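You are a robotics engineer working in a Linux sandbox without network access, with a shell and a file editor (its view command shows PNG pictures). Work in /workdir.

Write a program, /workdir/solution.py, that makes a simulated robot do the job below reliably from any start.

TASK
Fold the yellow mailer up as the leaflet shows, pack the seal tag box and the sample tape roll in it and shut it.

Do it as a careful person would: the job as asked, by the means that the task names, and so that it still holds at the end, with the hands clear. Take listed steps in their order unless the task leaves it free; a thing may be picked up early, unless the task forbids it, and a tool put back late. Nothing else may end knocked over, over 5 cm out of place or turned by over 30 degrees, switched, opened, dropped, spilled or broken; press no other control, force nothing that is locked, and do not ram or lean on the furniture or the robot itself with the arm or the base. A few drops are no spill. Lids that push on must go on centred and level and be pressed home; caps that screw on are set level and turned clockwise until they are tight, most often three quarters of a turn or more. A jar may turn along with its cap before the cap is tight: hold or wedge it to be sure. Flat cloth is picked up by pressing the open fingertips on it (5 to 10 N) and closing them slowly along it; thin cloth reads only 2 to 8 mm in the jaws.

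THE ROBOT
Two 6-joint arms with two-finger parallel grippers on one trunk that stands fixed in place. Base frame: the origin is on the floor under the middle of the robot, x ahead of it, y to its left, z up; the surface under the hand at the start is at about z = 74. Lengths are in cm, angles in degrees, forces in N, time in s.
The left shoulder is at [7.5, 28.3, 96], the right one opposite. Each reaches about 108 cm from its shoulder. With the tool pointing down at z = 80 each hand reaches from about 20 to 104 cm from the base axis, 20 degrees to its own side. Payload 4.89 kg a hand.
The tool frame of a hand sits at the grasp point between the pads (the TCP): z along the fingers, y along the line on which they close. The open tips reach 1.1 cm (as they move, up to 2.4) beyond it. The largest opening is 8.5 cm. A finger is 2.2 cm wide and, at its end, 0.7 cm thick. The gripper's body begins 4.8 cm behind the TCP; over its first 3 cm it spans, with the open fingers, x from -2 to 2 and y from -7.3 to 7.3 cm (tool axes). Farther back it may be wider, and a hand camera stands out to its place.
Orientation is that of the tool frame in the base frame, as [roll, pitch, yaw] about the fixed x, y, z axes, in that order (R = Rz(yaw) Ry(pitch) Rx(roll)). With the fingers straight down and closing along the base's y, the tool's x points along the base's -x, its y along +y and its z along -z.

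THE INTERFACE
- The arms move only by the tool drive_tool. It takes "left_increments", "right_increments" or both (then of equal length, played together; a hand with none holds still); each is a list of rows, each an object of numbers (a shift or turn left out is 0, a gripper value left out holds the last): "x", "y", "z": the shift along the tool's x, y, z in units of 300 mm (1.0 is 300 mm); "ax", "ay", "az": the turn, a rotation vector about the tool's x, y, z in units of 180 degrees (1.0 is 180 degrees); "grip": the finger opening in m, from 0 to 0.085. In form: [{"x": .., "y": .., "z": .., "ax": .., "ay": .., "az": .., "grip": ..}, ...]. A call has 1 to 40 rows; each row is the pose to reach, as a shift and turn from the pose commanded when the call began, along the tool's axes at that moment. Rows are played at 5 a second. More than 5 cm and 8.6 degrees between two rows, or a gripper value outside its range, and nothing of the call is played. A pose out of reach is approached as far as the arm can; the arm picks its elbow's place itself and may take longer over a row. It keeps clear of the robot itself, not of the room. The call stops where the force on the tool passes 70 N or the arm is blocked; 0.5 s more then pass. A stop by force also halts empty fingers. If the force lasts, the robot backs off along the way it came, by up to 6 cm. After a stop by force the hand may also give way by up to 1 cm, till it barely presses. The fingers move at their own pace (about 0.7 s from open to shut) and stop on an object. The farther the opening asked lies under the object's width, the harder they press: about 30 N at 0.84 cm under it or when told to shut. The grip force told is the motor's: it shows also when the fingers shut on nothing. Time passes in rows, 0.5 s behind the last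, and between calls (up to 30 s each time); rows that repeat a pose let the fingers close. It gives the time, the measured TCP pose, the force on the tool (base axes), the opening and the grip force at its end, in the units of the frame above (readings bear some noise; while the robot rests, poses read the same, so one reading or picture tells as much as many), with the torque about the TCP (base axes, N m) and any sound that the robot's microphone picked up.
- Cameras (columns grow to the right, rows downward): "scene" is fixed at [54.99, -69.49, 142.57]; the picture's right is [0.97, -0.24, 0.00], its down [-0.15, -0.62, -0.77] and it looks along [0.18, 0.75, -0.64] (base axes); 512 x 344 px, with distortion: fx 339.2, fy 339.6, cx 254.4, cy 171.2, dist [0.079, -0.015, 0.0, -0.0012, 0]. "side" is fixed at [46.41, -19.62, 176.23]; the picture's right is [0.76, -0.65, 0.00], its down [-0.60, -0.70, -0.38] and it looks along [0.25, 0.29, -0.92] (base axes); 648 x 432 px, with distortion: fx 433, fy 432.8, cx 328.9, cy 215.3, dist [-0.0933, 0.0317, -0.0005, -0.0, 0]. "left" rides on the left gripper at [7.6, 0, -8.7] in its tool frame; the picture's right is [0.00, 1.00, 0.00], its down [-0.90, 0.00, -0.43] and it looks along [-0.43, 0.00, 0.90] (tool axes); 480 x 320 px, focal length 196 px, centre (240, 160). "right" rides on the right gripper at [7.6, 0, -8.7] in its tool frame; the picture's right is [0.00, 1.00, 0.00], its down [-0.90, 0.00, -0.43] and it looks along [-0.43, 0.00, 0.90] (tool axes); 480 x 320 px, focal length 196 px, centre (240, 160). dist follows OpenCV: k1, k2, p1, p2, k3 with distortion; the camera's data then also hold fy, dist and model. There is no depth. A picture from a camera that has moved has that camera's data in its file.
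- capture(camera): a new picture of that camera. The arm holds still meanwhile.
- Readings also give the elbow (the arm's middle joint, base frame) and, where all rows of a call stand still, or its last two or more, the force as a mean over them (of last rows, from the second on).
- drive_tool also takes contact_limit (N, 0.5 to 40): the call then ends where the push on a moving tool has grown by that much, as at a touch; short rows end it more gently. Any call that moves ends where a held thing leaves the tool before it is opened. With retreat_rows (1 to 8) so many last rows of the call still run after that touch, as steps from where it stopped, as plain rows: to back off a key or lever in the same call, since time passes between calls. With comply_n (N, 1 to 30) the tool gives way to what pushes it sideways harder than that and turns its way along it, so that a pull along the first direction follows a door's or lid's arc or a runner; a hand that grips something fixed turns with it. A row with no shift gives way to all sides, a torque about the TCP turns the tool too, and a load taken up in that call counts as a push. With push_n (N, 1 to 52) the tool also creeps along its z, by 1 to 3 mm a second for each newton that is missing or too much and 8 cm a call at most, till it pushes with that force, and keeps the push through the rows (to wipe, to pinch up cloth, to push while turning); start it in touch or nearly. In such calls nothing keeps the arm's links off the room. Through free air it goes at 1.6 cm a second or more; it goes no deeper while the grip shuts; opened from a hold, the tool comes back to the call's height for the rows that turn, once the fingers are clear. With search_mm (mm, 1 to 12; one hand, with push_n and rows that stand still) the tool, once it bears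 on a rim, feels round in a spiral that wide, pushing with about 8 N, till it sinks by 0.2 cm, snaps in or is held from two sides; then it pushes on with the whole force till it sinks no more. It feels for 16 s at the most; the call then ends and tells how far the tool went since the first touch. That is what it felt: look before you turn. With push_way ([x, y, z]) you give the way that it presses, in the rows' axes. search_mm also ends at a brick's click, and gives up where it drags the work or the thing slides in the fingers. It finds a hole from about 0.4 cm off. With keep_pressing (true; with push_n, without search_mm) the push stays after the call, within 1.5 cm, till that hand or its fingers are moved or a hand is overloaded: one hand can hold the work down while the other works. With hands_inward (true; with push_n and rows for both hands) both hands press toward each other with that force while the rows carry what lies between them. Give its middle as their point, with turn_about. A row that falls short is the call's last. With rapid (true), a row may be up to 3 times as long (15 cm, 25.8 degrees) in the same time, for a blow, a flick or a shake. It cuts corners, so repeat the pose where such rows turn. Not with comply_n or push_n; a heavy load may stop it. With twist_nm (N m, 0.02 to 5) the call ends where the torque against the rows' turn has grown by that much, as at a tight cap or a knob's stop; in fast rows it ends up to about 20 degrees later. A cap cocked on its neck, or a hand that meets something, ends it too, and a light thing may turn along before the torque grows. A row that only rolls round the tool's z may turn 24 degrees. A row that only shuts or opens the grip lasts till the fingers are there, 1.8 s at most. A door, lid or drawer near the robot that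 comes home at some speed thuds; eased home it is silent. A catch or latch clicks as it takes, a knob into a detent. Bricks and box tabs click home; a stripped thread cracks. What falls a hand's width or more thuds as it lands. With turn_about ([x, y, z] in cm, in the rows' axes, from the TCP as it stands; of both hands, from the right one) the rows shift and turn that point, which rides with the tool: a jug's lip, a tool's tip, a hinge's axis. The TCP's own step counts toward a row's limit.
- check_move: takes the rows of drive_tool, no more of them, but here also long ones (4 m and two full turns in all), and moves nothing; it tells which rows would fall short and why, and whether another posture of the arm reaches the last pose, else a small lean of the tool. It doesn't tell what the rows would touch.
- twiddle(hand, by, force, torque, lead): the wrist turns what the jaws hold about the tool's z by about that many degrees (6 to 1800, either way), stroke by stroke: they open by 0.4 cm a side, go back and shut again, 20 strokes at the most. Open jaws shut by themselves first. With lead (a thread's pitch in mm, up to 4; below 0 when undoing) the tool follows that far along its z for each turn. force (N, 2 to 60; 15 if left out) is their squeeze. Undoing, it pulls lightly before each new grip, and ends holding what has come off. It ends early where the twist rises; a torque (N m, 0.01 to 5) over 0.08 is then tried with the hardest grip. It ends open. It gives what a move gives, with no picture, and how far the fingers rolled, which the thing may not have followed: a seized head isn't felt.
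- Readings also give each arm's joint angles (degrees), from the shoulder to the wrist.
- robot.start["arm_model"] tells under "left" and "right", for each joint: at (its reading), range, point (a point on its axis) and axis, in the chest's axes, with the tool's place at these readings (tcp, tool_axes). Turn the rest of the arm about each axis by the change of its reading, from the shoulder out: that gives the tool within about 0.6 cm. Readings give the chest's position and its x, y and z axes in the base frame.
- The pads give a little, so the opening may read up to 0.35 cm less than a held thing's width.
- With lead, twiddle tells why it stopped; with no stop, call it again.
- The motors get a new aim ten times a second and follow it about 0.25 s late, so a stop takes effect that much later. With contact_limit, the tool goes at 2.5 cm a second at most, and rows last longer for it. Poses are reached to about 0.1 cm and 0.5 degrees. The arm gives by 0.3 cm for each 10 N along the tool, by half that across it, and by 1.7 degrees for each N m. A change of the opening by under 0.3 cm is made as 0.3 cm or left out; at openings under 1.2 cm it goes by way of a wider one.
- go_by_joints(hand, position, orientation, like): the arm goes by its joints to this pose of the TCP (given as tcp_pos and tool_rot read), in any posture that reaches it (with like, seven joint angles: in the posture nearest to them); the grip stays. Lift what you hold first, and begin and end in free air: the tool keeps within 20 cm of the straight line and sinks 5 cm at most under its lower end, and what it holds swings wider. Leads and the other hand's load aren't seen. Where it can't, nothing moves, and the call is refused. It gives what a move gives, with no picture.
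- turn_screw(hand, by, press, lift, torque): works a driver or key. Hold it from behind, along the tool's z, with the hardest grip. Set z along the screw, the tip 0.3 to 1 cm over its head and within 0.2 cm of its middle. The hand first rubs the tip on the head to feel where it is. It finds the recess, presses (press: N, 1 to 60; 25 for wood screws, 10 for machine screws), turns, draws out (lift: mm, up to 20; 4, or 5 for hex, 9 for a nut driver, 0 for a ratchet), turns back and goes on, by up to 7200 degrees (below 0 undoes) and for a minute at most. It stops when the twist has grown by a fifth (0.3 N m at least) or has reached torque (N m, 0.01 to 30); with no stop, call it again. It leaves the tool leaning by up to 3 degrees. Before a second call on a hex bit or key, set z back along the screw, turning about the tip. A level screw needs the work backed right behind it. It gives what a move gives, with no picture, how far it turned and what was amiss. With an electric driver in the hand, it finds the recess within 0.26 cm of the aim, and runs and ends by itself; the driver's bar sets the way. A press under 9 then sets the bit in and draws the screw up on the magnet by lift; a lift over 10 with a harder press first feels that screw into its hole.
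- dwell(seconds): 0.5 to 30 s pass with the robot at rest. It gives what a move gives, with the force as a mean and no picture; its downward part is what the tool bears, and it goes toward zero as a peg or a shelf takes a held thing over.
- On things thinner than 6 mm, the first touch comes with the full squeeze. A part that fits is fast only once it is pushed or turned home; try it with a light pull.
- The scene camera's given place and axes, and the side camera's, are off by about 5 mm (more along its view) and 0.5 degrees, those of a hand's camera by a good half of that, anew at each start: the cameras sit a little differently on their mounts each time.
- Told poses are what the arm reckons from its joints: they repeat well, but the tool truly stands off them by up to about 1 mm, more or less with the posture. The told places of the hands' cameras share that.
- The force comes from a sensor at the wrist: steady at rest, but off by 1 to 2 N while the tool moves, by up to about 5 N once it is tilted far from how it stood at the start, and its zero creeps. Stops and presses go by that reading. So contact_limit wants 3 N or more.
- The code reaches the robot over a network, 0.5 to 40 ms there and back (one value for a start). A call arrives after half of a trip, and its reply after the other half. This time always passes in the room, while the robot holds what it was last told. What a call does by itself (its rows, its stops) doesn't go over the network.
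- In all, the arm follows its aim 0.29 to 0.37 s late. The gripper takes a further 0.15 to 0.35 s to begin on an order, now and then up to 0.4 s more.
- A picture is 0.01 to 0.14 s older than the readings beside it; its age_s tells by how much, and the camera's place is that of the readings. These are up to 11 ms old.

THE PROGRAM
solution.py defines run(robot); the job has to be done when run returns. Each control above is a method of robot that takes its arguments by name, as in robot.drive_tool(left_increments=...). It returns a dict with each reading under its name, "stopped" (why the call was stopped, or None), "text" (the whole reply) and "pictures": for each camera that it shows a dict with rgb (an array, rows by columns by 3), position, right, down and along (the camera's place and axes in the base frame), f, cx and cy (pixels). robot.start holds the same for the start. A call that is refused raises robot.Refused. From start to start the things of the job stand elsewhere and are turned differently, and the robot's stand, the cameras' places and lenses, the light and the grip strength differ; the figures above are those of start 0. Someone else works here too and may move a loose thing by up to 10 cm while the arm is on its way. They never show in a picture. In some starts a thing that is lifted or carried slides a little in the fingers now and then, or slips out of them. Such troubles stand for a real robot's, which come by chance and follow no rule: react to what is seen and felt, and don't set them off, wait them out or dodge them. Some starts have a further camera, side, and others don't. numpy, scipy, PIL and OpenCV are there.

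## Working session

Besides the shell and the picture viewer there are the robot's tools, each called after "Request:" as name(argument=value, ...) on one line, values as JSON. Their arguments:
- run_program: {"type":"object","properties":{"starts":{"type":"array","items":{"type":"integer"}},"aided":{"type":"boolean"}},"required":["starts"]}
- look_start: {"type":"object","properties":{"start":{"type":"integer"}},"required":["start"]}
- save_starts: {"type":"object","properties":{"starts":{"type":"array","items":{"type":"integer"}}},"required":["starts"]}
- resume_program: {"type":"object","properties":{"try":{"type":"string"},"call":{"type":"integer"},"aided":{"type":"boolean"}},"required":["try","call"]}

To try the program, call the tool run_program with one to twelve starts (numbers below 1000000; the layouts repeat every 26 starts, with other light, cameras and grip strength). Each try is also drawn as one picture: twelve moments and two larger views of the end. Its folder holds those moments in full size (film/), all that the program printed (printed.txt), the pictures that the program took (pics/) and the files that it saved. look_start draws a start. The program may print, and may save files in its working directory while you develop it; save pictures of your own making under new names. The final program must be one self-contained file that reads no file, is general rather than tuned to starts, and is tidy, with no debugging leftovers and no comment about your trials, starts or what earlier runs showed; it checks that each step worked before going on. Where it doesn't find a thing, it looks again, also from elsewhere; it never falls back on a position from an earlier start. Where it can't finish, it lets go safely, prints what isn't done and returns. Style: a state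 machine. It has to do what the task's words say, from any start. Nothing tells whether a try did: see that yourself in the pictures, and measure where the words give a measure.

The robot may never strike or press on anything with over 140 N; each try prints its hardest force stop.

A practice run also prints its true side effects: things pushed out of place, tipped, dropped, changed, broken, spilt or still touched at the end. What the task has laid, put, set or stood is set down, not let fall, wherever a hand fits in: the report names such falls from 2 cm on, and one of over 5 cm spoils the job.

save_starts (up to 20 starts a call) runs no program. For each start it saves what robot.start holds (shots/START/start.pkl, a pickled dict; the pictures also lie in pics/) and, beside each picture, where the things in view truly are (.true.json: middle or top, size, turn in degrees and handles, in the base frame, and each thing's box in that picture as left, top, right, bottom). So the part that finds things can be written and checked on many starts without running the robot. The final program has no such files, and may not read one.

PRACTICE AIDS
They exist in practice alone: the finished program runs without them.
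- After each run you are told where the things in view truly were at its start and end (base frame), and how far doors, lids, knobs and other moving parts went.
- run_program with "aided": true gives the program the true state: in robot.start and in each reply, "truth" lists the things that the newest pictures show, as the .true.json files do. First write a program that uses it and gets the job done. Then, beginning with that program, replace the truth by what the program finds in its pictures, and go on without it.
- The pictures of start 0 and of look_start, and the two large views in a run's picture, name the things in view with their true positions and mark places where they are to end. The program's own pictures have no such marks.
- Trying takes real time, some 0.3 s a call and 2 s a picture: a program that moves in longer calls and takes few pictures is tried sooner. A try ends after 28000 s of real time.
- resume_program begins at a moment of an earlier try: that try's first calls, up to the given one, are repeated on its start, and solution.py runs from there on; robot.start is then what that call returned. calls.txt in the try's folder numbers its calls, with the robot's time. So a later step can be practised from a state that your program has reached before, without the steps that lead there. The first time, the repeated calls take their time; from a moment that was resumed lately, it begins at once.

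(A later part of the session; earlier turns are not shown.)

Request:
run_program(starts=[145,146,147,148,149,153,139,136,132,135,150,130], aided=false)

```text
start 145: the program ran to its end; ended at 709 s after 289 calls; force stops 0; side effects: none; picture: runs/050_start145/film.png
truly, at the start (base frame, cm): yellow mailer middle [78.1, 6.0, 74.1], turned -21.0 degrees; seal tag box middle [68.0, 34.6, 74.8], turned 118.0 degrees; yellow mailer inside top [78.2, 6.4, 74.3], turned -21.0 degrees; sample tape roll middle [81.6, -19.7, 74.9], turned 112.0 degrees; yellow mailer left lid wing middle [74.3, 25.0, 74.1], turned to 0.0 degrees (shut 90.0, open 0.0); yellow mailer left back ear middle [70.5, 17.6, 74.1], turned to 0.0 degrees (shut 90.0, open 0.0); yellow mailer tuck flap middle [86.8, 28.3, 74.1], turned to -0.0 degrees (shut 90.0, open 0.0); yellow mailer left inner wall middle [60.3, 13.0, 74.1], turned to -0.0 degrees (shut 90.0, open 0.0); yellow mailer lid middle [84.0, 21.2, 74.1], turned to -0.0 degrees (shut 90.0, open 0.0); yellow mailer left wall top middle [63.4, 11.8, 74.1], turned to -0.0 degrees (shut 90.0, open 0.0); yellow mailer left outer wall middle [66.5, 10.5, 74.1], turned to -0.0 degrees (shut 90.0, open 0.0); yellow mailer back wall middle [81.0, 13.7, 74.1], turned to -0.0 degrees (shut 90.0, open 0.0)
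truly, at the end (base frame, cm): yellow mailer middle [66.8, 0.5, 74.1], turned -89.0 degrees; seal tag box middle [66.9, 5.7, 75.1], turned 177.0 degrees; yellow mailer inside top [67.2, 0.6, 74.3], turned -89.0 degrees; sample tape roll middle [67.0, -1.3, 75.2], turned 114.0 degrees; yellow mailer right wall top middle [67.0, -8.5, 80.3], turned to 90.4 degrees (shut 90.0, open 0.0); yellow mailer left wall top middle [66.6, 9.6, 80.2], turned to 90.7 degrees (shut 90.0, open 0.0); yellow mailer right back ear middle [69.8, -8.4, 77.0], turned to 89.5 degrees (shut 90.0, open 0.0); yellow mailer right outer wall middle [67.0, -8.8, 77.2], turned to 89.5 degrees (shut 90.0, open 0.0); yellow mailer left outer wall middle [66.6, 9.9, 77.2], turned to 89.5 degrees (shut 90.0, open 0.0); yellow mailer left back ear middle [69.4, 9.6, 77.0], turned to 89.5 degrees (shut 90.0, open 0.0); yellow mailer right lid wing middle [67.1, -7.7, 77.8], turned to 89.0 degrees (shut 90.0, open 0.0); yellow mailer left lid wing middle [66.7, 8.8, 77.8], turned to 89.0 degrees (shut 90.0, open 0.0); yellow mailer right inner wall middle [67.0, -8.1, 77.3], turned to 88.9 degrees (shut 90.0, open 0.0); yellow mailer left inner wall middle [66.6, 9.2, 77.3], turned to 88.6 degrees (shut 90.0, open 0.0); yellow mailer left front ear middle [63.6, 9.5, 77.1], turned to 89.4 degrees (shut 90.0, open 0.0); yellow mailer right front ear middle [64.1, -8.5, 77.1], turned to 89.4 degrees (shut 90.0, open 0.0)
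truly, parts that move: yellow mailer left lid wing turns from 90 (shut) to 0 (open) degrees: 0 at the start, 0 to 162.5 on the way, 89 at the end; yellow mailer left back ear turns from 90 (shut) to 0 (open) degrees: 0 at the start, -61 to 148.3 on the way, 89.5 at the end; yellow mailer tuck flap turns from 90 (shut) to 0 (open) degrees: -0 at the start, -0 to 113.8 on the way, 88.1 at the end; yellow mailer left inner wall turns from 90 (shut) to 0 (open) degrees: -0 at the start, -0 to 109.8 on the way, 88.6 at the end; yellow mailer lid turns from 90 (shut) to 0 (open) degrees: -0 at the start, -8.7 to 91.5 on the way, 91.5 at the end; yellow mailer left wall top turns from 90 (shut) to 0 (open) degrees: -0 at the start, -0.2 to 98 on the way, 90.7 at the end; yellow mailer left outer wall turns from 90 (shut) to 0 (open) degrees: -0 at the start, -0 to 90.4 on the way, 89.5 at the end; yellow mailer back wall turns from 90 (shut) to 0 (open) degrees: -0 at the start, -0.1 to 157.5 on the way, 91.2 at the end
The mailer is folded, packed and shut.

start 146: the program ran to its end; ended at 657 s after 267 calls; force stops 0; side effects: none; picture: runs/050_start146/film.png
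truly, at the start (base frame, cm): yellow mailer middle [77.3, 0.6, 74.1], turned -143.0 degrees; seal tag box middle [71.7, 28.0, 74.8], turned 50.0 degrees; yellow mailer inside top [77.6, 0.2, 74.3], turned -143.0 degrees; sample tape roll middle [72.0, -41.9, 74.9], turned 125.0 degrees; yellow mailer right inner wall middle [62.2, -11.0, 74.1], turned to -0.0 degrees (shut 90.0, open 0.0); yellow mailer right lid wing middle [78.9, -18.7, 74.1], turned to 0.0 degrees (shut 90.0, open 0.0); yellow mailer right back ear middle [73.3, -12.7, 74.1], turned to 0.0 degrees (shut 90.0, open 0.0); yellow mailer right wall top middle [64.8, -9.0, 74.1], turned to -0.0 degrees (shut 90.0, open 0.0); yellow mailer left front ear middle [81.4, 13.8, 74.1], turned to -0.0 degrees (shut 90.0, open 0.0); yellow mailer right outer wall middle [67.5, -7.0, 74.1], turned to -0.0 degrees (shut 90.0, open 0.0); yellow mailer front wall middle [72.4, 7.1, 74.1], turned to 0.0 degrees (shut 90.0, open 0.0); yellow mailer lid middle [87.2, -12.3, 74.1], turned to -0.0 degrees (shut 90.0, open 0.0); yellow mailer right front ear middle [63.5, 0.1, 74.1], turned to -0.0 degrees (shut 90.0, open 0.0); yellow mailer tuck flap middle [91.8, -18.4, 74.1], turned to -0.0 degrees (shut 90.0, open 0.0); yellow mailer back wall middle [82.3, -6.0, 74.1], turned to -0.0 degrees (shut 90.0, open 0.0); yellow mailer left outer wall middle [87.2, 8.1, 74.1], turned to -0.0 degrees (shut 90.0, open 0.0)
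truly, at the end (base frame, cm): yellow mailer middle [66.3, 0.8, 74.1], turned -88.0 degrees; seal tag box middle [66.5, 5.9, 75.1], turned -2.0 degrees; yellow mailer inside top [66.7, 0.8, 74.3], turned -88.0 degrees; sample tape roll middle [66.6, -1.1, 75.2], turned 126.0 degrees; yellow mailer left wall top middle [66.0, 9.8, 80.3], turned to 90.0 degrees (shut 90.0, open 0.0); yellow mailer right wall top middle [66.5, -8.2, 80.3], turned to 89.9 degrees (shut 90.0, open 0.0); yellow mailer right back ear middle [69.3, -8.1, 77.0], turned to 89.5 degrees (shut 90.0, open 0.0); yellow mailer left outer wall middle [66.0, 10.1, 77.2], turned to 89.5 degrees (shut 90.0, open 0.0); yellow mailer right outer wall middle [66.5, -8.6, 77.2], turned to 89.5 degrees (shut 90.0, open 0.0); yellow mailer left back ear middle [68.8, 9.9, 77.0], turned to 89.5 degrees (shut 90.0, open 0.0); yellow mailer left lid wing middle [66.2, 9.0, 77.8], turned to 90.1 degrees (shut 90.0, open 0.0); yellow mailer right lid wing middle [66.6, -7.4, 77.8], turned to 90.1 degrees (shut 90.0, open 0.0); yellow mailer left inner wall middle [66.0, 9.4, 77.3], turned to 89.3 degrees (shut 90.0, open 0.0); yellow mailer right inner wall middle [66.5, -7.8, 77.3], turned to 89.4 degrees (shut 90.0, open 0.0); yellow mailer left front ear middle [63.1, 9.7, 77.1], turned to 89.4 degrees (shut 90.0, open 0.0); yellow mailer right front ear middle [63.6, -8.3, 77.1], turned to 89.4 degrees (shut 90.0, open 0.0)
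truly, parts that move: yellow mailer right inner wall turns from 90 (shut) to 0 (open) degrees: -0 at the start, -0 to 110.2 on the way, 89.4 at the end; yellow mailer right lid wing turns from 90 (shut) to 0 (open) degrees: 0 at the start, 0 to 161.9 on the way, 90.1 at the end; yellow mailer right back ear turns from 90 (shut) to 0 (open) degrees: 0 at the start, -57.3 to 149.5 on the way, 89.5 at the end; yellow mailer right wall top turns from 90 (shut) to 0 (open) degrees: -0 at the start, -0 to 97.9 on the way, 89.9 at the end; yellow mailer left front ear turns from 90 (shut) to 0 (open) degrees: -0 at the start, -0 to 155.3 on the way, 89.4 at the end; yellow mailer right outer wall turns from 90 (shut) to 0 (open) degrees: -0 at the start, -0 to 90.4 on the way, 89.5 at the end; yellow mailer front wall turns from 90 (shut) to 0 (open) degrees: 0 at the start, 0 to 101.3 on the way, 89.2 at the end; yellow mailer lid turns from 90 (shut) to 0 (open) degrees: -0 at the start, -9.4 to 91.4 on the way, 91.4 at the end
The mailer is folded, packed and shut.

start 147: the program ran to its end; ended at 650 s after 263 calls; force stops 0; side effects: none; picture: runs/050_start147/film.png
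truly, at the start (base frame, cm): yellow mailer middle [73.3, 2.7, 74.1], turned -93.0 degrees; seal tag box middle [83.5, 32.9, 74.8], turned -37.0 degrees; yellow mailer inside top [73.7, 2.7, 74.3], turned -93.0 degrees; sample tape roll middle [74.7, -29.5, 74.9], turned -14.0 degrees; yellow mailer right front ear middle [64.7, -8.2, 74.1], turned to -0.0 degrees (shut 90.0, open 0.0); yellow mailer right inner wall middle [72.4, -16.4, 74.1], turned to -0.0 degrees (shut 90.0, open 0.0); yellow mailer right wall top middle [72.6, -13.1, 74.1], turned to -0.0 degrees (shut 90.0, open 0.0); yellow mailer left inner wall middle [74.2, 21.7, 74.1], turned to -0.0 degrees (shut 90.0, open 0.0); yellow mailer right outer wall middle [72.7, -9.7, 74.1], turned to -0.0 degrees (shut 90.0, open 0.0); yellow mailer left wall top middle [74.0, 18.4, 74.1], turned to -0.0 degrees (shut 90.0, open 0.0); yellow mailer left front ear middle [65.8, 14.3, 74.1], turned to -0.0 degrees (shut 90.0, open 0.0); yellow mailer left outer wall middle [73.9, 15.1, 74.1], turned to -0.0 degrees (shut 90.0, open 0.0); yellow mailer right back ear middle [80.8, -8.9, 74.1], turned to 0.0 degrees (shut 90.0, open 0.0); yellow mailer front wall middle [65.1, 3.1, 74.1], turned to 0.0 degrees (shut 90.0, open 0.0); yellow mailer left back ear middle [81.9, 13.5, 74.1], turned to 0.0 degrees (shut 90.0, open 0.0); yellow mailer back wall middle [81.5, 2.3, 74.1], turned to -0.0 degrees (shut 90.0, open 0.0)
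truly, at the end (base frame, cm): yellow mailer middle [66.7, 0.4, 74.1], turned -91.0 degrees; seal tag box middle [67.3, 5.2, 75.1], turned -6.0 degrees; yellow mailer inside top [67.1, 0.4, 74.3], turned -91.0 degrees; sample tape roll middle [67.0, -1.5, 75.2], turned -15.0 degrees; yellow mailer right wall top middle [66.5, -8.6, 80.2], turned to 90.9 degrees (shut 90.0, open 0.0); yellow mailer left wall top middle [66.9, 9.5, 80.2], turned to 90.6 degrees (shut 90.0, open 0.0); yellow mailer right outer wall middle [66.5, -8.9, 77.2], turned to 89.5 degrees (shut 90.0, open 0.0); yellow mailer right back ear middle [69.3, -8.6, 77.0], turned to 89.5 degrees (shut 90.0, open 0.0); yellow mailer right lid wing middle [66.6, -7.8, 78.0], turned to 89.8 degrees (shut 90.0, open 0.0); yellow mailer left outer wall middle [66.9, 9.8, 77.2], turned to 89.5 degrees (shut 90.0, open 0.0); yellow mailer left back ear middle [69.7, 9.4, 77.0], turned to 89.5 degrees (shut 90.0, open 0.0); yellow mailer right inner wall middle [66.5, -8.2, 77.3], turned to 88.4 degrees (shut 90.0, open 0.0); yellow mailer left lid wing middle [66.9, 8.7, 78.0], turned to 89.0 degrees (shut 90.0, open 0.0); yellow mailer left inner wall middle [66.9, 9.1, 77.3], turned to 88.8 degrees (shut 90.0, open 0.0); yellow mailer right front ear middle [63.6, -8.5, 77.1], turned to 89.4 degrees (shut 90.0, open 0.0); yellow mailer left front ear middle [64.0, 9.5, 77.1], turned to 89.4 degrees (shut 90.0, open 0.0)
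truly, parts that move: yellow mailer right front ear turns from 90 (shut) to 0 (open) degrees: -0 at the start, -0 to 153.7 on the way, 89.4 at the end; yellow mailer right inner wall turns from 90 (shut) to 0 (open) degrees: -0 at the start, -0 to 111.3 on the way, 88.4 at the end; yellow mailer right wall top turns from 90 (shut) to 0 (open) degrees: -0 at the start, -0 to 97.8 on the way, 90.9 at the end; yellow mailer left inner wall turns from 90 (shut) to 0 (open) degrees: -0 at the start, -0 to 110.1 on the way, 88.8 at the end; yellow mailer right outer wall turns from 90 (shut) to 0 (open) degrees: -0 at the start, -0 to 90.4 on the way, 89.5 at the end; yellow mailer left wall top turns from 90 (shut) to 0 (open) degrees: -0 at the start, -0.2 to 98.4 on the way, 90.6 at the end; yellow mailer left front ear turns from 90 (shut) to 0 (open) degrees: -0 at the start, -0 to 155.2 on the way, 89.4 at the end; yellow mailer left outer wall turns from 90 (shut) to 0 (open) degrees: -0 at the start, -0 to 90.4 on the way, 89.5 at the end
The mailer is folded, packed and shut.

start 148: the program ran to its end; ended at 637 s after 255 calls; force stops 0; side effects: none; picture: runs/050_start148/film.png
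truly, at the start (base frame, cm): yellow mailer middle [77.0, -3.5, 74.1], turned -52.0 degrees; seal tag box middle [78.9, 32.7, 74.8], turned -6.0 degrees; yellow mailer inside top [77.4, -3.3, 74.3], turned -52.0 degrees; sample tape roll middle [72.4, -32.1, 74.9], turned 155.0 degrees; yellow mailer left inner wall middle [65.2, 11.5, 74.1], turned to -0.0 degrees (shut 90.0, open 0.0); yellow mailer right front ear middle [77.7, -17.3, 74.1], turned to -0.0 degrees (shut 90.0, open 0.0); yellow mailer left wall top middle [67.3, 8.9, 74.1], turned to -0.0 degrees (shut 90.0, open 0.0); yellow mailer left back ear middle [76.4, 10.3, 74.1], turned to 0.0 degrees (shut 90.0, open 0.0); yellow mailer left lid wing middle [83.4, 14.7, 74.1], turned to 0.0 degrees (shut 90.0, open 0.0); yellow mailer left outer wall middle [69.4, 6.2, 74.1], turned to -0.0 degrees (shut 90.0, open 0.0); yellow mailer front wall middle [70.6, -8.6, 74.1], turned to 0.0 degrees (shut 90.0, open 0.0); yellow mailer left front ear middle [63.8, 0.4, 74.1], turned to -0.0 degrees (shut 90.0, open 0.0); yellow mailer right outer wall middle [84.7, -13.2, 74.1], turned to -0.0 degrees (shut 90.0, open 0.0); yellow mailer right wall top middle [86.8, -15.9, 74.1], turned to -0.0 degrees (shut 90.0, open 0.0); yellow mailer right inner wall middle [88.8, -18.5, 74.1], turned to -0.0 degrees (shut 90.0, open 0.0); yellow mailer back wall middle [83.5, 1.6, 74.1], turned to -0.0 degrees (shut 90.0, open 0.0)
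truly, at the end (base frame, cm): yellow mailer middle [66.4, 0.9, 74.1], turned -89.0 degrees; seal tag box middle [66.7, 6.0, 75.1], turned -3.0 degrees; yellow mailer inside top [66.8, 0.9, 74.3], turned -89.0 degrees; sample tape roll middle [66.8, -0.9, 75.2], turned 156.0 degrees; yellow mailer right wall top middle [66.5, -8.1, 80.3], turned to 86.7 degrees (shut 90.0, open 0.0); yellow mailer left wall top middle [66.3, 10.0, 80.2], turned to 91.7 degrees (shut 90.0, open 0.0); yellow mailer right back ear middle [69.3, -8.0, 77.0], turned to 89.5 degrees (shut 90.0, open 0.0); yellow mailer left outer wall middle [66.3, 10.3, 77.2], turned to 89.5 degrees (shut 90.0, open 0.0); yellow mailer right outer wall middle [66.5, -8.4, 77.2], turned to 89.6 degrees (shut 90.0, open 0.0); yellow mailer left back ear middle [69.1, 10.0, 77.0], turned to 89.5 degrees (shut 90.0, open 0.0); yellow mailer right lid wing middle [66.5, -7.3, 78.0], turned to 89.5 degrees (shut 90.0, open 0.0); yellow mailer left lid wing middle [66.3, 9.2, 78.0], turned to 89.4 degrees (shut 90.0, open 0.0); yellow mailer right inner wall middle [66.5, -7.7, 77.3], turned to 92.6 degrees (shut 90.0, open 0.0); yellow mailer left inner wall middle [66.3, 9.6, 77.3], turned to 87.6 degrees (shut 90.0, open 0.0); yellow mailer left front ear middle [63.4, 9.9, 77.1], turned to 89.4 degrees (shut 90.0, open 0.0); yellow mailer right front ear middle [63.6, -8.1, 77.1], turned to 89.4 degrees (shut 90.0, open 0.0)
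truly, parts that move: yellow mailer left inner wall turns from 90 (shut) to 0 (open) degrees: -0 at the start, -0 to 100.5 on the way, 87.6 at the end; yellow mailer right front ear turns from 90 (shut) to 0 (open) degrees: -0 at the start, -0 to 152 on the way, 89.4 at the end; yellow mailer left wall top turns from 90 (shut) to 0 (open) degrees: -0 at the start, -0.2 to 98.1 on the way, 91.7 at the end; yellow mailer left back ear turns from 90 (shut) to 0 (open) degrees: 0 at the start, -54.4 to 146.9 on the way, 89.5 at the end; yellow mailer left lid wing turns from 90 (shut) to 0 (open) degrees: 0 at the start, 0 to 163.2 on the way, 89.4 at the end; yellow mailer left outer wall turns from 90 (shut) to 0 (open) degrees: -0 at the start, -0 to 90.4 on the way, 89.5 at the end; yellow mailer front wall turns from 90 (shut) to 0 (open) degrees: 0 at the start, 0 to 99.6 on the way, 89.2 at the end; yellow mailer left front ear turns from 90 (shut) to 0 (open) degrees: -0 at the start, -0 to 158.5 on the way, 89.4 at the end
The mailer is folded, packed and shut.

start 149: the program ran to its end; ended at 690 s after 276 calls; force stops 0; side effects: none; picture: runs/050_start149/film.png
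truly, at the start (base frame, cm): yellow mailer middle [78.0, 8.0, 74.1], turned -103.0 degrees; seal tag box middle [68.1, 27.9, 74.8], turned 145.0 degrees; yellow mailer inside top [78.4, 7.9, 74.3], turned -103.0 degrees; sample tape roll middle [78.1, -21.2, 74.9], turned -95.0 degrees; yellow mailer right inner wall middle [73.8, -10.6, 74.1], turned to -0.0 degrees (shut 90.0, open 0.0); yellow mailer right wall top middle [74.6, -7.4, 74.1], turned to -0.0 degrees (shut 90.0, open 0.0); yellow mailer right front ear middle [67.7, -1.2, 74.1], turned to -0.0 degrees (shut 90.0, open 0.0); yellow mailer right outer wall middle [75.3, -4.1, 74.1], turned to -0.0 degrees (shut 90.0, open 0.0); yellow mailer left front ear middle [72.7, 20.8, 74.1], turned to -0.0 degrees (shut 90.0, open 0.0); yellow mailer front wall middle [70.1, 9.8, 74.1], turned to 0.0 degrees (shut 90.0, open 0.0); yellow mailer right back ear middle [83.4, -4.7, 74.1], turned to 0.0 degrees (shut 90.0, open 0.0); yellow mailer left outer wall middle [80.8, 20.1, 74.1], turned to -0.0 degrees (shut 90.0, open 0.0); yellow mailer left wall top middle [81.5, 23.4, 74.1], turned to -0.0 degrees (shut 90.0, open 0.0); yellow mailer right lid wing middle [91.6, -5.7, 74.1], turned to 0.0 degrees (shut 90.0, open 0.0); yellow mailer left inner wall middle [82.3, 26.6, 74.1], turned to -0.0 degrees (shut 90.0, open 0.0); yellow mailer back wall middle [86.1, 6.2, 74.1], turned to -0.0 degrees (shut 90.0, open 0.0)
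truly, at the end (base frame, cm): yellow mailer middle [66.4, 0.4, 74.1], turned -91.0 degrees; seal tag box middle [66.9, 5.2, 75.1], turned 174.0 degrees; yellow mailer inside top [66.8, 0.4, 74.3], turned -91.0 degrees; sample tape roll middle [66.9, -1.7, 75.2], turned -96.0 degrees; yellow mailer left wall top middle [66.5, 9.5, 80.2], turned to 90.7 degrees (shut 90.0, open 0.0); yellow mailer right wall top middle [66.3, -8.6, 80.2], turned to 91.0 degrees (shut 90.0, open 0.0); yellow mailer left back ear middle [69.4, 9.4, 77.0], turned to 89.5 degrees (shut 90.0, open 0.0); yellow mailer left outer wall middle [66.6, 9.8, 77.2], turned to 89.5 degrees (shut 90.0, open 0.0); yellow mailer left lid wing middle [66.6, 8.7, 77.9], turned to 89.0 degrees (shut 90.0, open 0.0); yellow mailer right back ear middle [69.1, -8.6, 77.0], turned to 89.5 degrees (shut 90.0, open 0.0); yellow mailer right outer wall middle [66.3, -8.9, 77.2], turned to 89.5 degrees (shut 90.0, open 0.0); yellow mailer left inner wall middle [66.5, 9.1, 77.3], turned to 88.6 degrees (shut 90.0, open 0.0); yellow mailer right lid wing middle [66.4, -7.7, 77.9], turned to 91.8 degrees (shut 90.0, open 0.0); yellow mailer right inner wall middle [66.3, -8.2, 77.3], turned to 88.4 degrees (shut 90.0, open 0.0); yellow mailer left front ear middle [63.6, 9.5, 77.1], turned to 89.4 degrees (shut 90.0, open 0.0); yellow mailer right front ear middle [63.4, -8.5, 77.1], turned to 89.4 degrees (shut 90.0, open 0.0)
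truly, parts that move: yellow mailer right inner wall turns from 90 (shut) to 0 (open) degrees: -0 at the start, -0 to 110.2 on the way, 88.4 at the end; yellow mailer right wall top turns from 90 (shut) to 0 (open) degrees: -0 at the start, -0 to 97.9 on the way, 91 at the end; yellow mailer right front ear turns from 90 (shut) to 0 (open) degrees: -0 at the start, -0 to 149.6 on the way, 89.4 at the end; yellow mailer right outer wall turns from 90 (shut) to 0 (open) degrees: -0 at the start, -0 to 90.4 on the way, 89.5 at the end; yellow mailer left front ear turns from 90 (shut) to 0 (open) degrees: -0 at the start, -0 to 159.9 on the way, 89.4 at the end; yellow mailer front wall turns from 90 (shut) to 0 (open) degrees: 0 at the start, 0 to 99.7 on the way, 89.2 at the end; yellow mailer right back ear turns from 90 (shut) to 0 (open) degrees: 0 at the start, -53.6 to 151 on the way, 89.5 at the end; yellow mailer left outer wall turns from 90 (shut) to 0 (open) degrees: -0 at the start, -0 to 90.4 on the way, 89.5 at the end
The mailer is folded, packed and shut.

start 153: the program ran to its end; ended at 668 s after 267 calls; force stops 0; side effects: none; picture: runs/050_start153/film.png
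truly, at the start (base frame, cm): yellow mailer middle [76.6, -15.7, 74.1], turned -40.0 degrees; seal tag box middle [78.0, 20.3, 74.8], turned 121.0 degrees; yellow mailer inside top [76.9, -15.4, 74.3], turned -40.0 degrees; sample tape roll middle [73.4, -45.1, 74.9], turned -119.0 degrees; yellow mailer front wall middle [71.4, -22.0, 74.1], turned to 0.0 degrees (shut 90.0, open 0.0); yellow mailer left inner wall middle [62.0, -3.5, 74.1], turned to -0.0 degrees (shut 90.0, open 0.0); yellow mailer left front ear middle [62.8, -14.7, 74.1], turned to -0.0 degrees (shut 90.0, open 0.0); yellow mailer left wall top middle [64.5, -5.6, 74.1], turned to -0.0 degrees (shut 90.0, open 0.0); yellow mailer right front ear middle [80.2, -29.1, 74.1], turned to -0.0 degrees (shut 90.0, open 0.0); yellow mailer left back ear middle [73.1, -2.3, 74.1], turned to 0.0 degrees (shut 90.0, open 0.0); yellow mailer left outer wall middle [67.1, -7.8, 74.1], turned to -0.0 degrees (shut 90.0, open 0.0); yellow mailer left lid wing middle [79.0, 3.4, 74.1], turned to 0.0 degrees (shut 90.0, open 0.0)
truly, at the end (base frame, cm): yellow mailer middle [66.6, 0.5, 74.1], turned -90.0 degrees; seal tag box middle [67.0, 5.2, 75.1], turned 175.0 degrees; yellow mailer inside top [67.0, 0.5, 74.3], turned -90.0 degrees; sample tape roll middle [66.7, -1.6, 75.2], turned -119.0 degrees; yellow mailer right wall top middle [66.5, -8.6, 80.2], turned to 90.6 degrees (shut 90.0, open 0.0); yellow mailer left wall top middle [66.6, 9.5, 80.2], turned to 90.8 degrees (shut 90.0, open 0.0); yellow mailer right outer wall middle [66.5, -8.9, 77.2], turned to 89.5 degrees (shut 90.0, open 0.0); yellow mailer right back ear middle [69.3, -8.6, 77.0], turned to 89.5 degrees (shut 90.0, open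 0.0); yellow mailer left outer wall middle [66.6, 9.8, 77.2], turned to 89.5 degrees (shut 90.0, open 0.0); yellow mailer left back ear middle [69.4, 9.5, 77.0], turned to 89.5 degrees (shut 90.0, open 0.0); yellow mailer right lid wing middle [66.6, -7.8, 77.8], turned to 89.0 degrees (shut 90.0, open 0.0); yellow mailer right inner wall middle [66.5, -8.2, 77.3], turned to 88.7 degrees (shut 90.0, open 0.0); yellow mailer left lid wing middle [66.7, 8.7, 77.8], turned to 89.0 degrees (shut 90.0, open 0.0); yellow mailer left inner wall middle [66.6, 9.1, 77.3], turned to 88.5 degrees (shut 90.0, open 0.0); yellow mailer right front ear middle [63.6, -8.5, 77.1], turned to 89.4 degrees (shut 90.0, open 0.0); yellow mailer left front ear middle [63.7, 9.5, 77.1], turned to 89.4 degrees (shut 90.0, open 0.0)
truly, parts that move: yellow mailer front wall turns from 90 (shut) to 0 (open) degrees: 0 at the start, 0 to 101.7 on the way, 89.2 at the end; yellow mailer left inner wall turns from 90 (shut) to 0 (open) degrees: -0 at the start, -0 to 110.2 on the way, 88.5 at the end; yellow mailer left front ear turns from 90 (shut) to 0 (open) degrees: -0 at the start, -0 to 156.3 on the way, 89.4 at the end; yellow mailer left wall top turns from 90 (shut) to 0 (open) degrees: -0 at the start, -0.2 to 98 on the way, 90.8 at the end; yellow mailer right front ear turns from 90 (shut) to 0 (open) degrees: -0 at the start, -0 to 152.5 on the way, 89.4 at the end; yellow mailer left back ear turns from 90 (shut) to 0 (open) degrees: 0 at the start, -55.4 to 148.9 on the way, 89.5 at the end; yellow mailer left outer wall turns from 90 (shut) to 0 (open) degrees: -0 at the start, -0 to 90.4 on the way, 89.5 at the end; yellow mailer left lid wing turns from 90 (shut) to 0 (open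) degrees: 0 at the start, 0 to 161.6 on the way, 89 at the end
The mailer is folded, packed and shut.

start 139: the program ran to its end; ended at 691 s after 278 calls; force stops 0; side effects: none; picture: runs/050_start139/film.png
truly, at the start (base frame, cm): yellow mailer middle [74.7, 5.9, 74.1], turned -73.0 degrees; seal tag box middle [66.5, 47.0, 74.8], turned -109.0 degrees; yellow mailer inside top [75.0, 6.1, 74.3], turned -73.0 degrees; sample tape roll middle [59.7, -0.8, 74.9], turned -19.0 degrees; yellow mailer left inner wall middle [69.0, 24.2, 74.1], turned to -0.0 degrees (shut 90.0, open 0.0); yellow mailer right front ear middle [70.3, -7.2, 74.1], turned to -0.0 degrees (shut 90.0, open 0.0); yellow mailer left wall top middle [70.0, 21.0, 74.1], turned to -0.0 degrees (shut 90.0, open 0.0); yellow mailer front wall middle [66.9, 3.5, 74.1], turned to 0.0 degrees (shut 90.0, open 0.0); yellow mailer left outer wall middle [71.0, 17.8, 74.1], turned to -0.0 degrees (shut 90.0, open 0.0); yellow mailer left back ear middle [79.0, 19.1, 74.1], turned to 0.0 degrees (shut 90.0, open 0.0); yellow mailer left front ear middle [63.6, 14.3, 74.1], turned to -0.0 degrees (shut 90.0, open 0.0); yellow mailer right outer wall middle [78.4, -5.9, 74.1], turned to -0.0 degrees (shut 90.0, open 0.0); yellow mailer right wall top middle [79.4, -9.1, 74.1], turned to -0.0 degrees (shut 90.0, open 0.0); yellow mailer left lid wing middle [87.1, 20.7, 74.1], turned to 0.0 degrees (shut 90.0, open 0.0); yellow mailer right inner wall middle [80.3, -12.3, 74.1], turned to -0.0 degrees (shut 90.0, open 0.0); yellow mailer right back ear middle [85.7, -2.4, 74.1], turned to 0.0 degrees (shut 90.0, open 0.0)
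truly, at the end (base frame, cm): yellow mailer middle [61.5, 0.5, 74.1], turned -90.0 degrees; seal tag box middle [61.8, 5.4, 75.1], turned 176.0 degrees; yellow mailer inside top [61.9, 0.5, 74.3], turned -90.0 degrees; sample tape roll middle [61.6, -1.6, 75.2], turned -18.0 degrees; yellow mailer left wall top middle [61.5, 9.5, 80.2], turned to 91.1 degrees (shut 90.0, open 0.0); yellow mailer right wall top middle [61.5, -8.5, 80.3], turned to 84.4 degrees (shut 90.0, open 0.0); yellow mailer left back ear middle [64.4, 9.5, 77.0], turned to 89.5 degrees (shut 90.0, open 0.0); yellow mailer left outer wall middle [61.5, 9.8, 77.2], turned to 89.5 degrees (shut 90.0, open 0.0); yellow mailer right outer wall middle [61.5, -8.9, 77.2], turned to 89.6 degrees (shut 90.0, open 0.0); yellow mailer right back ear middle [64.3, -8.5, 77.0], turned to 89.5 degrees (shut 90.0, open 0.0); yellow mailer left lid wing middle [61.6, 8.7, 77.8], turned to 90.5 degrees (shut 90.0, open 0.0); yellow mailer right lid wing middle [61.6, -7.8, 77.8], turned to 89.2 degrees (shut 90.0, open 0.0); yellow mailer left inner wall middle [61.5, 9.1, 77.3], turned to 88.3 degrees (shut 90.0, open 0.0); yellow mailer right inner wall middle [61.5, -8.2, 77.4], turned to 94.9 degrees (shut 90.0, open 0.0); yellow mailer left front ear middle [58.6, 9.5, 77.1], turned to 89.4 degrees (shut 90.0, open 0.0); yellow mailer right front ear middle [58.5, -8.5, 77.1], turned to 89.4 degrees (shut 90.0, open 0.0)
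truly, parts that move: yellow mailer left inner wall turns from 90 (shut) to 0 (open) degrees: -0 at the start, -0 to 109.9 on the way, 88.3 at the end; yellow mailer right front ear turns from 90 (shut) to 0 (open) degrees: -0 at the start, -0 to 154.2 on the way, 89.4 at the end; yellow mailer left wall top turns from 90 (shut) to 0 (open) degrees: -0 at the start, -0.2 to 98.2 on the way, 91.1 at the end; yellow mailer front wall turns from 90 (shut) to 0 (open) degrees: 0 at the start, 0 to 99.7 on the way, 89.2 at the end; yellow mailer left outer wall turns from 90 (shut) to 0 (open) degrees: -0 at the start, -0 to 90.4 on the way, 89.5 at the end; yellow mailer left back ear turns from 90 (shut) to 0 (open) degrees: 0 at the start, -60.4 to 152.7 on the way, 89.5 at the end; yellow mailer left front ear turns from 90 (shut) to 0 (open) degrees: -0 at the start, -0 to 152.7 on the way, 89.4 at the end; yellow mailer right outer wall turns from 90 (shut) to 0 (open) degrees: -0 at the start, -0 to 90.4 on the way, 89.6 at the end
The mailer is folded, packed and shut.

start 136: the program ran to its end; ended at 689 s after 277 calls; force stops 0; side effects: none; picture: runs/050_start136/film.png
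truly, at the start (base frame, cm): yellow mailer middle [74.1, 2.0, 74.1], turned -45.0 degrees; seal tag box middle [69.9, 32.3, 74.8], turned -127.0 degrees; yellow mailer inside top [74.4, 2.3, 74.3], turned -45.0 degrees; sample tape roll middle [70.5, -27.2, 74.9], turned 21.0 degrees; yellow mailer left inner wall middle [60.5, 15.3, 74.1], turned to -0.0 degrees (shut 90.0, open 0.0); yellow mailer right front ear middle [76.5, -11.7, 74.1], turned to -0.0 degrees (shut 90.0, open 0.0); yellow mailer left wall top middle [62.8, 13.0, 74.1], turned to -0.0 degrees (shut 90.0, open 0.0); yellow mailer left back ear middle [71.7, 15.6, 74.1], turned to 0.0 degrees (shut 90.0, open 0.0); yellow mailer left lid wing middle [78.1, 20.9, 74.1], turned to 0.0 degrees (shut 90.0, open 0.0); yellow mailer left outer wall middle [65.3, 10.7, 74.1], turned to -0.0 degrees (shut 90.0, open 0.0); yellow mailer front wall middle [68.4, -3.9, 74.1], turned to 0.0 degrees (shut 90.0, open 0.0); yellow mailer right inner wall middle [87.7, -11.4, 74.1], turned to -0.0 degrees (shut 90.0, open 0.0); yellow mailer right wall top middle [85.3, -9.1, 74.1], turned to -0.0 degrees (shut 90.0, open 0.0); yellow mailer right outer wall middle [82.9, -6.7, 74.1], turned to -0.0 degrees (shut 90.0, open 0.0); yellow mailer left front ear middle [60.4, 4.1, 74.1], turned to -0.0 degrees (shut 90.0, open 0.0); yellow mailer lid middle [85.5, 13.6, 74.1], turned to -0.0 degrees (shut 90.0, open 0.0)
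truly, at the end (base frame, cm): yellow mailer middle [66.2, 0.7, 74.1], turned -90.0 degrees; seal tag box middle [67.6, 5.7, 75.1], turned 179.0 degrees; yellow mailer inside top [66.6, 0.7, 74.3], turned -90.0 degrees; sample tape roll middle [66.9, -1.1, 75.2], turned 21.0 degrees; yellow mailer left wall top middle [66.3, 9.7, 80.3], turned to 89.4 degrees (shut 90.0, open 0.0); yellow mailer right wall top middle [66.2, -8.3, 80.3], turned to 87.5 degrees (shut 90.0, open 0.0); yellow mailer left outer wall middle [66.3, 10.0, 77.2], turned to 89.5 degrees (shut 90.0, open 0.0); yellow mailer left back ear middle [69.1, 9.7, 77.0], turned to 89.5 degrees (shut 90.0, open 0.0); yellow mailer left lid wing middle [66.3, 8.9, 78.0], turned to 89.4 degrees (shut 90.0, open 0.0); yellow mailer right back ear middle [69.0, -8.4, 77.0], turned to 89.5 degrees (shut 90.0, open 0.0); yellow mailer right outer wall middle [66.2, -8.7, 77.2], turned to 89.5 degrees (shut 90.0, open 0.0); yellow mailer right lid wing middle [66.2, -7.5, 78.0], turned to 90.8 degrees (shut 90.0, open 0.0); yellow mailer left inner wall middle [66.3, 9.3, 77.3], turned to 90.0 degrees (shut 90.0, open 0.0); yellow mailer right inner wall middle [66.2, -8.0, 77.3], turned to 91.8 degrees (shut 90.0, open 0.0); yellow mailer left front ear middle [63.4, 9.7, 77.1], turned to 89.4 degrees (shut 90.0, open 0.0); yellow mailer right front ear middle [63.3, -8.3, 77.1], turned to 89.4 degrees (shut 90.0, open 0.0)
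truly, parts that move: yellow mailer left inner wall turns from 90 (shut) to 0 (open) degrees: -0 at the start, -0 to 109.7 on the way, 90 at the end; yellow mailer right front ear turns from 90 (shut) to 0 (open) degrees: -0 at the start, -0 to 155.5 on the way, 89.4 at the end; yellow mailer left wall top turns from 90 (shut) to 0 (open) degrees: -0 at the start, -0.2 to 98 on the way, 89.4 at the end; yellow mailer left back ear turns from 90 (shut) to 0 (open) degrees: 0 at the start, -54.8 to 147 on the way, 89.5 at the end; yellow mailer left lid wing turns from 90 (shut) to 0 (open) degrees: 0 at the start, 0 to 163.1 on the way, 89.4 at the end; yellow mailer left outer wall turns from 90 (shut) to 0 (open) degrees: -0 at the start, -0 to 90.4 on the way, 89.5 at the end; yellow mailer front wall turns from 90 (shut) to 0 (open) degrees: 0 at the start, 0 to 101.6 on the way, 89.1 at the end; yellow mailer right inner wall turns from 90 (shut) to 0 (open) degrees: -0 at the start, -0 to 109.6 on the way, 91.8 at the end
The mailer is folded, packed and shut.

start 132: the program ran to its end; ended at 48 s after 35 calls; force stops 0; side effects: none; picture: runs/050_start132/film.png
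truly, at the start (base frame, cm): yellow mailer middle [76.5, -6.3, 74.1], turned -15.0 degrees; seal tag box middle [66.7, 21.7, 74.8], turned 174.0 degrees; yellow mailer inside top [76.6, -5.9, 74.3], turned -15.0 degrees; sample tape roll middle [76.9, -40.6, 74.9], turned -96.0 degrees; yellow mailer left lid wing middle [70.7, 12.1, 74.1], turned to 0.0 degrees (shut 90.0, open 0.0); yellow mailer left back ear middle [67.8, 4.5, 74.1], turned to 0.0 degrees (shut 90.0, open 0.0); yellow mailer left inner wall middle [58.1, -1.2, 74.1], turned to -0.0 degrees (shut 90.0, open 0.0); yellow mailer left wall top middle [61.3, -2.1, 74.1], turned to -0.0 degrees (shut 90.0, open 0.0); yellow mailer left outer wall middle [64.5, -3.0, 74.1], turned to -0.0 degrees (shut 90.0, open 0.0); yellow mailer left front ear middle [63.5, -11.1, 74.1], turned to -0.0 degrees (shut 90.0, open 0.0); yellow mailer lid middle [80.8, 9.4, 74.1], turned to -0.0 degrees (shut 90.0, open 0.0); yellow mailer back wall middle [78.7, 1.6, 74.1], turned to -0.0 degrees (shut 90.0, open 0.0); yellow mailer tuck flap middle [82.8, 16.8, 74.1], turned to -0.0 degrees (shut 90.0, open 0.0); yellow mailer front wall middle [74.3, -14.2, 74.1], turned to 0.0 degrees (shut 90.0, open 0.0)
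truly, at the end (base frame, cm): yellow mailer middle [76.5, -6.3, 74.1], turned -15.0 degrees; seal tag box middle [66.7, 21.7, 74.8], turned 174.0 degrees; yellow mailer inside top [76.6, -5.9, 74.3], turned -15.0 degrees; sample tape roll middle [76.9, -40.6, 74.9], turned -96.0 degrees; yellow mailer left lid wing middle [70.7, 12.1, 74.1], turned to 0.0 degrees (shut 90.0, open 0.0); yellow mailer front wall middle [74.3, -14.2, 74.1], turned to 0.0 degrees (shut 90.0, open 0.0); yellow mailer left front ear middle [63.5, -11.1, 74.1], turned to -0.0 degrees (shut 90.0, open 0.0); yellow mailer left back ear middle [67.8, 4.5, 74.1], turned to 0.0 degrees (shut 90.0, open 0.0); yellow mailer left outer wall middle [64.5, -3.0, 74.1], turned to -0.0 degrees (shut 90.0, open 0.0); yellow mailer lid middle [80.8, 9.4, 74.1], turned to -0.0 degrees (shut 90.0, open 0.0); yellow mailer tuck flap middle [82.8, 16.8, 74.1], turned to -0.0 degrees (shut 90.0, open 0.0); yellow mailer left wall top middle [61.3, -2.1, 74.1], turned to -0.0 degrees (shut 90.0, open 0.0); yellow mailer right front ear middle [85.2, -17.0, 74.1], turned to -0.0 degrees (shut 90.0, open 0.0); yellow mailer back wall middle [78.7, 1.6, 74.1], turned to -0.0 degrees (shut 90.0, open 0.0); yellow mailer left inner wall middle [58.1, -1.2, 74.1], turned to -0.0 degrees (shut 90.0, open 0.0); yellow mailer right outer wall middle [88.4, -9.6, 74.1], turned to -0.0 degrees (shut 90.0, open 0.0)
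truly, parts that move: yellow mailer left lid wing turns from 90 (shut) to 0 (open) degrees: 0 at the start, 0 to 0 on the way, 0 at the end; yellow mailer left back ear turns from 90 (shut) to 0 (open) degrees: 0 at the start, 0 to 0 on the way, 0 at the end; yellow mailer left inner wall turns from 90 (shut) to 0 (open) degrees: -0 at the start, -0 to -0 on the way, -0 at the end; yellow mailer left wall top turns from 90 (shut) to 0 (open) degrees: -0 at the start, -0 to -0 on the way, -0 at the end; yellow mailer left outer wall turns from 90 (shut) to 0 (open) degrees: -0 at the start, -0 to -0 on the way, -0 at the end; yellow mailer left front ear turns from 90 (shut) to 0 (open) degrees: -0 at the start, -0 to -0 on the way, -0 at the end; yellow mailer lid turns from 90 (shut) to 0 (open) degrees: -0 at the start, -0 to -0 on the way, -0 at the end; yellow mailer back wall turns from 90 (shut) to 0 (open) degrees: -0 at the start, -0 to -0 on the way, -0 at the end
Not done: folding, packing, shutting the mailer, as the step "park" did not work.

start 135: the program ran to its end; ended at 675 s after 277 calls; force stops 0; side effects: none; picture: runs/050_start135/film.png
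truly, at the start (base frame, cm): yellow mailer middle [77.2, -4.6, 74.1], turned -75.0 degrees; seal tag box middle [77.6, 25.3, 74.8], turned 12.0 degrees; yellow mailer inside top [77.6, -4.5, 74.3], turned -75.0 degrees; sample tape roll middle [71.8, -25.3, 74.9], turned 113.0 degrees; yellow mailer left inner wall middle [72.1, 13.8, 74.1], turned to -0.0 degrees (shut 90.0, open 0.0); yellow mailer left wall top middle [73.0, 10.7, 74.1], turned to -0.0 degrees (shut 90.0, open 0.0); yellow mailer left outer wall middle [73.9, 7.4, 74.1], turned to -0.0 degrees (shut 90.0, open 0.0); yellow mailer right front ear middle [72.4, -17.5, 74.1], turned to -0.0 degrees (shut 90.0, open 0.0); yellow mailer left back ear middle [82.0, 8.4, 74.1], turned to 0.0 degrees (shut 90.0, open 0.0); yellow mailer left front ear middle [66.4, 4.2, 74.1], turned to -0.0 degrees (shut 90.0, open 0.0); yellow mailer front wall middle [69.3, -6.7, 74.1], turned to 0.0 degrees (shut 90.0, open 0.0); yellow mailer right outer wall middle [80.5, -16.5, 74.1], turned to -0.0 degrees (shut 90.0, open 0.0); yellow mailer right wall top middle [81.3, -19.8, 74.1], turned to -0.0 degrees (shut 90.0, open 0.0); yellow mailer right inner wall middle [82.2, -23.0, 74.1], turned to -0.0 degrees (shut 90.0, open 0.0); yellow mailer left lid wing middle [90.1, 9.8, 74.1], turned to 0.0 degrees (shut 90.0, open 0.0); yellow mailer right back ear middle [87.9, -13.3, 74.1], turned to 0.0 degrees (shut 90.0, open 0.0)
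truly, at the end (base frame, cm): yellow mailer middle [66.5, 1.0, 74.1], turned -90.0 degrees; seal tag box middle [67.0, 6.1, 75.1], turned -4.0 degrees; yellow mailer inside top [66.9, 1.0, 74.3], turned -90.0 degrees; sample tape roll middle [66.7, -0.8, 75.2], turned 113.0 degrees; yellow mailer right wall top middle [66.5, -8.0, 80.2], turned to 91.1 degrees (shut 90.0, open 0.0); yellow mailer left wall top middle [66.4, 10.1, 80.3], turned to 90.4 degrees (shut 90.0, open 0.0); yellow mailer right back ear middle [69.4, -7.9, 77.0], turned to 89.5 degrees (shut 90.0, open 0.0); yellow mailer right outer wall middle [66.5, -8.3, 77.2], turned to 89.5 degrees (shut 90.0, open 0.0); yellow mailer right lid wing middle [66.7, -7.2, 77.8], turned to 89.0 degrees (shut 90.0, open 0.0); yellow mailer left outer wall middle [66.4, 10.4, 77.2], turned to 89.5 degrees (shut 90.0, open 0.0); yellow mailer left back ear middle [69.3, 10.1, 77.0], turned to 89.5 degrees (shut 90.0, open 0.0); yellow mailer right inner wall middle [66.5, -7.6, 77.3], turned to 88.2 degrees (shut 90.0, open 0.0); yellow mailer left lid wing middle [66.6, 9.3, 77.8], turned to 89.0 degrees (shut 90.0, open 0.0); yellow mailer left inner wall middle [66.4, 9.7, 77.3], turned to 88.9 degrees (shut 90.0, open 0.0); yellow mailer right front ear middle [63.6, -8.0, 77.1], turned to 89.4 degrees (shut 90.0, open 0.0); yellow mailer left front ear middle [63.5, 10.0, 77.1], turned to 89.4 degrees (shut 90.0, open 0.0)
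truly, parts that move: yellow mailer left inner wall turns from 90 (shut) to 0 (open) degrees: -0 at the start, -0 to 109.8 on the way, 88.9 at the end; yellow mailer left wall top turns from 90 (shut) to 0 (open) degrees: -0 at the start, -0.3 to 98.1 on the way, 90.4 at the end; yellow mailer left outer wall turns from 90 (shut) to 0 (open) degrees: -0 at the start, -0 to 90.4 on the way, 89.5 at the end; yellow mailer right front ear turns from 90 (shut) to 0 (open) degrees: -0 at the start, -0 to 155.4 on the way, 89.4 at the end; yellow mailer left back ear turns from 90 (shut) to 0 (open) degrees: 0 at the start, -60 to 148 on the way, 89.5 at the end; yellow mailer left front ear turns from 90 (shut) to 0 (open) degrees: -0 at the start, -0 to 154.5 on the way, 89.4 at the end; yellow mailer front wall turns from 90 (shut) to 0 (open) degrees: 0 at the start, 0 to 100.8 on the way, 89.2 at the end; yellow mailer right outer wall turns from 90 (shut) to 0 (open) degrees: -0 at the start, -0 to 90.4 on the way, 89.5 at the end
The mailer is folded, packed and shut.

start 150: the program ran to its end; ended at 678 s after 267 calls; force stops 0; side effects: none; picture: runs/050_start150/film.png
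truly, at the start (base frame, cm): yellow mailer middle [72.1, -21.9, 74.1], turned -55.0 degrees; seal tag box middle [73.3, 15.3, 74.8], turned 178.0 degrees; yellow mailer inside top [72.4, -21.7, 74.3], turned -55.0 degrees; sample tape roll middle [69.4, -49.7, 74.9], turned -142.0 degrees; yellow mailer left inner wall middle [61.1, -6.4, 74.1], turned to -0.0 degrees (shut 90.0, open 0.0); yellow mailer left wall top middle [63.0, -9.1, 74.1], turned to -0.0 degrees (shut 90.0, open 0.0); yellow mailer left back ear middle [72.2, -8.1, 74.1], turned to 0.0 degrees (shut 90.0, open 0.0); yellow mailer left outer wall middle [64.9, -11.8, 74.1], turned to -0.0 degrees (shut 90.0, open 0.0); yellow mailer left lid wing middle [79.3, -4.0, 74.1], turned to 0.0 degrees (shut 90.0, open 0.0); yellow mailer left front ear middle [59.0, -17.4, 74.1], turned to -0.0 degrees (shut 90.0, open 0.0); yellow mailer back wall middle [78.8, -17.2, 74.1], turned to -0.0 degrees (shut 90.0, open 0.0); yellow mailer lid middle [85.4, -12.5, 74.1], turned to -0.0 degrees (shut 90.0, open 0.0); yellow mailer right front ear middle [72.1, -35.8, 74.1], turned to -0.0 degrees (shut 90.0, open 0.0); yellow mailer front wall middle [65.5, -26.7, 74.1], turned to 0.0 degrees (shut 90.0, open 0.0); yellow mailer tuck flap middle [91.6, -8.1, 74.1], turned to -0.0 degrees (shut 90.0, open 0.0); yellow mailer right outer wall middle [79.3, -32.0, 74.1], turned to -0.0 degrees (shut 90.0, open 0.0)
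truly, at the end (base frame, cm): yellow mailer middle [66.5, 0.4, 74.1], turned -91.0 degrees; seal tag box middle [66.8, 5.4, 75.1], turned 175.0 degrees; yellow mailer inside top [66.9, 0.4, 74.3], turned -91.0 degrees; sample tape roll middle [66.9, -1.6, 75.2], turned -143.0 degrees; yellow mailer right wall top middle [66.4, -8.6, 80.3], turned to 90.1 degrees (shut 90.0, open 0.0); yellow mailer left wall top middle [66.6, 9.4, 80.2], turned to 91.3 degrees (shut 90.0, open 0.0); yellow mailer right outer wall middle [66.4, -8.9, 77.2], turned to 89.5 degrees (shut 90.0, open 0.0); yellow mailer right back ear middle [69.3, -8.6, 77.0], turned to 89.5 degrees (shut 90.0, open 0.0); yellow mailer left outer wall middle [66.6, 9.8, 77.2], turned to 89.5 degrees (shut 90.0, open 0.0); yellow mailer left back ear middle [69.4, 9.4, 77.0], turned to 89.5 degrees (shut 90.0, open 0.0); yellow mailer right lid wing middle [66.6, -7.8, 77.8], turned to 89.0 degrees (shut 90.0, open 0.0); yellow mailer left lid wing middle [66.7, 8.7, 77.8], turned to 89.0 degrees (shut 90.0, open 0.0); yellow mailer right inner wall middle [66.4, -8.2, 77.3], turned to 89.3 degrees (shut 90.0, open 0.0); yellow mailer left inner wall middle [66.6, 9.1, 77.3], turned to 88.0 degrees (shut 90.0, open 0.0); yellow mailer right front ear middle [63.5, -8.6, 77.1], turned to 89.4 degrees (shut 90.0, open 0.0); yellow mailer left front ear middle [63.7, 9.5, 77.1], turned to 89.4 degrees (shut 90.0, open 0.0)
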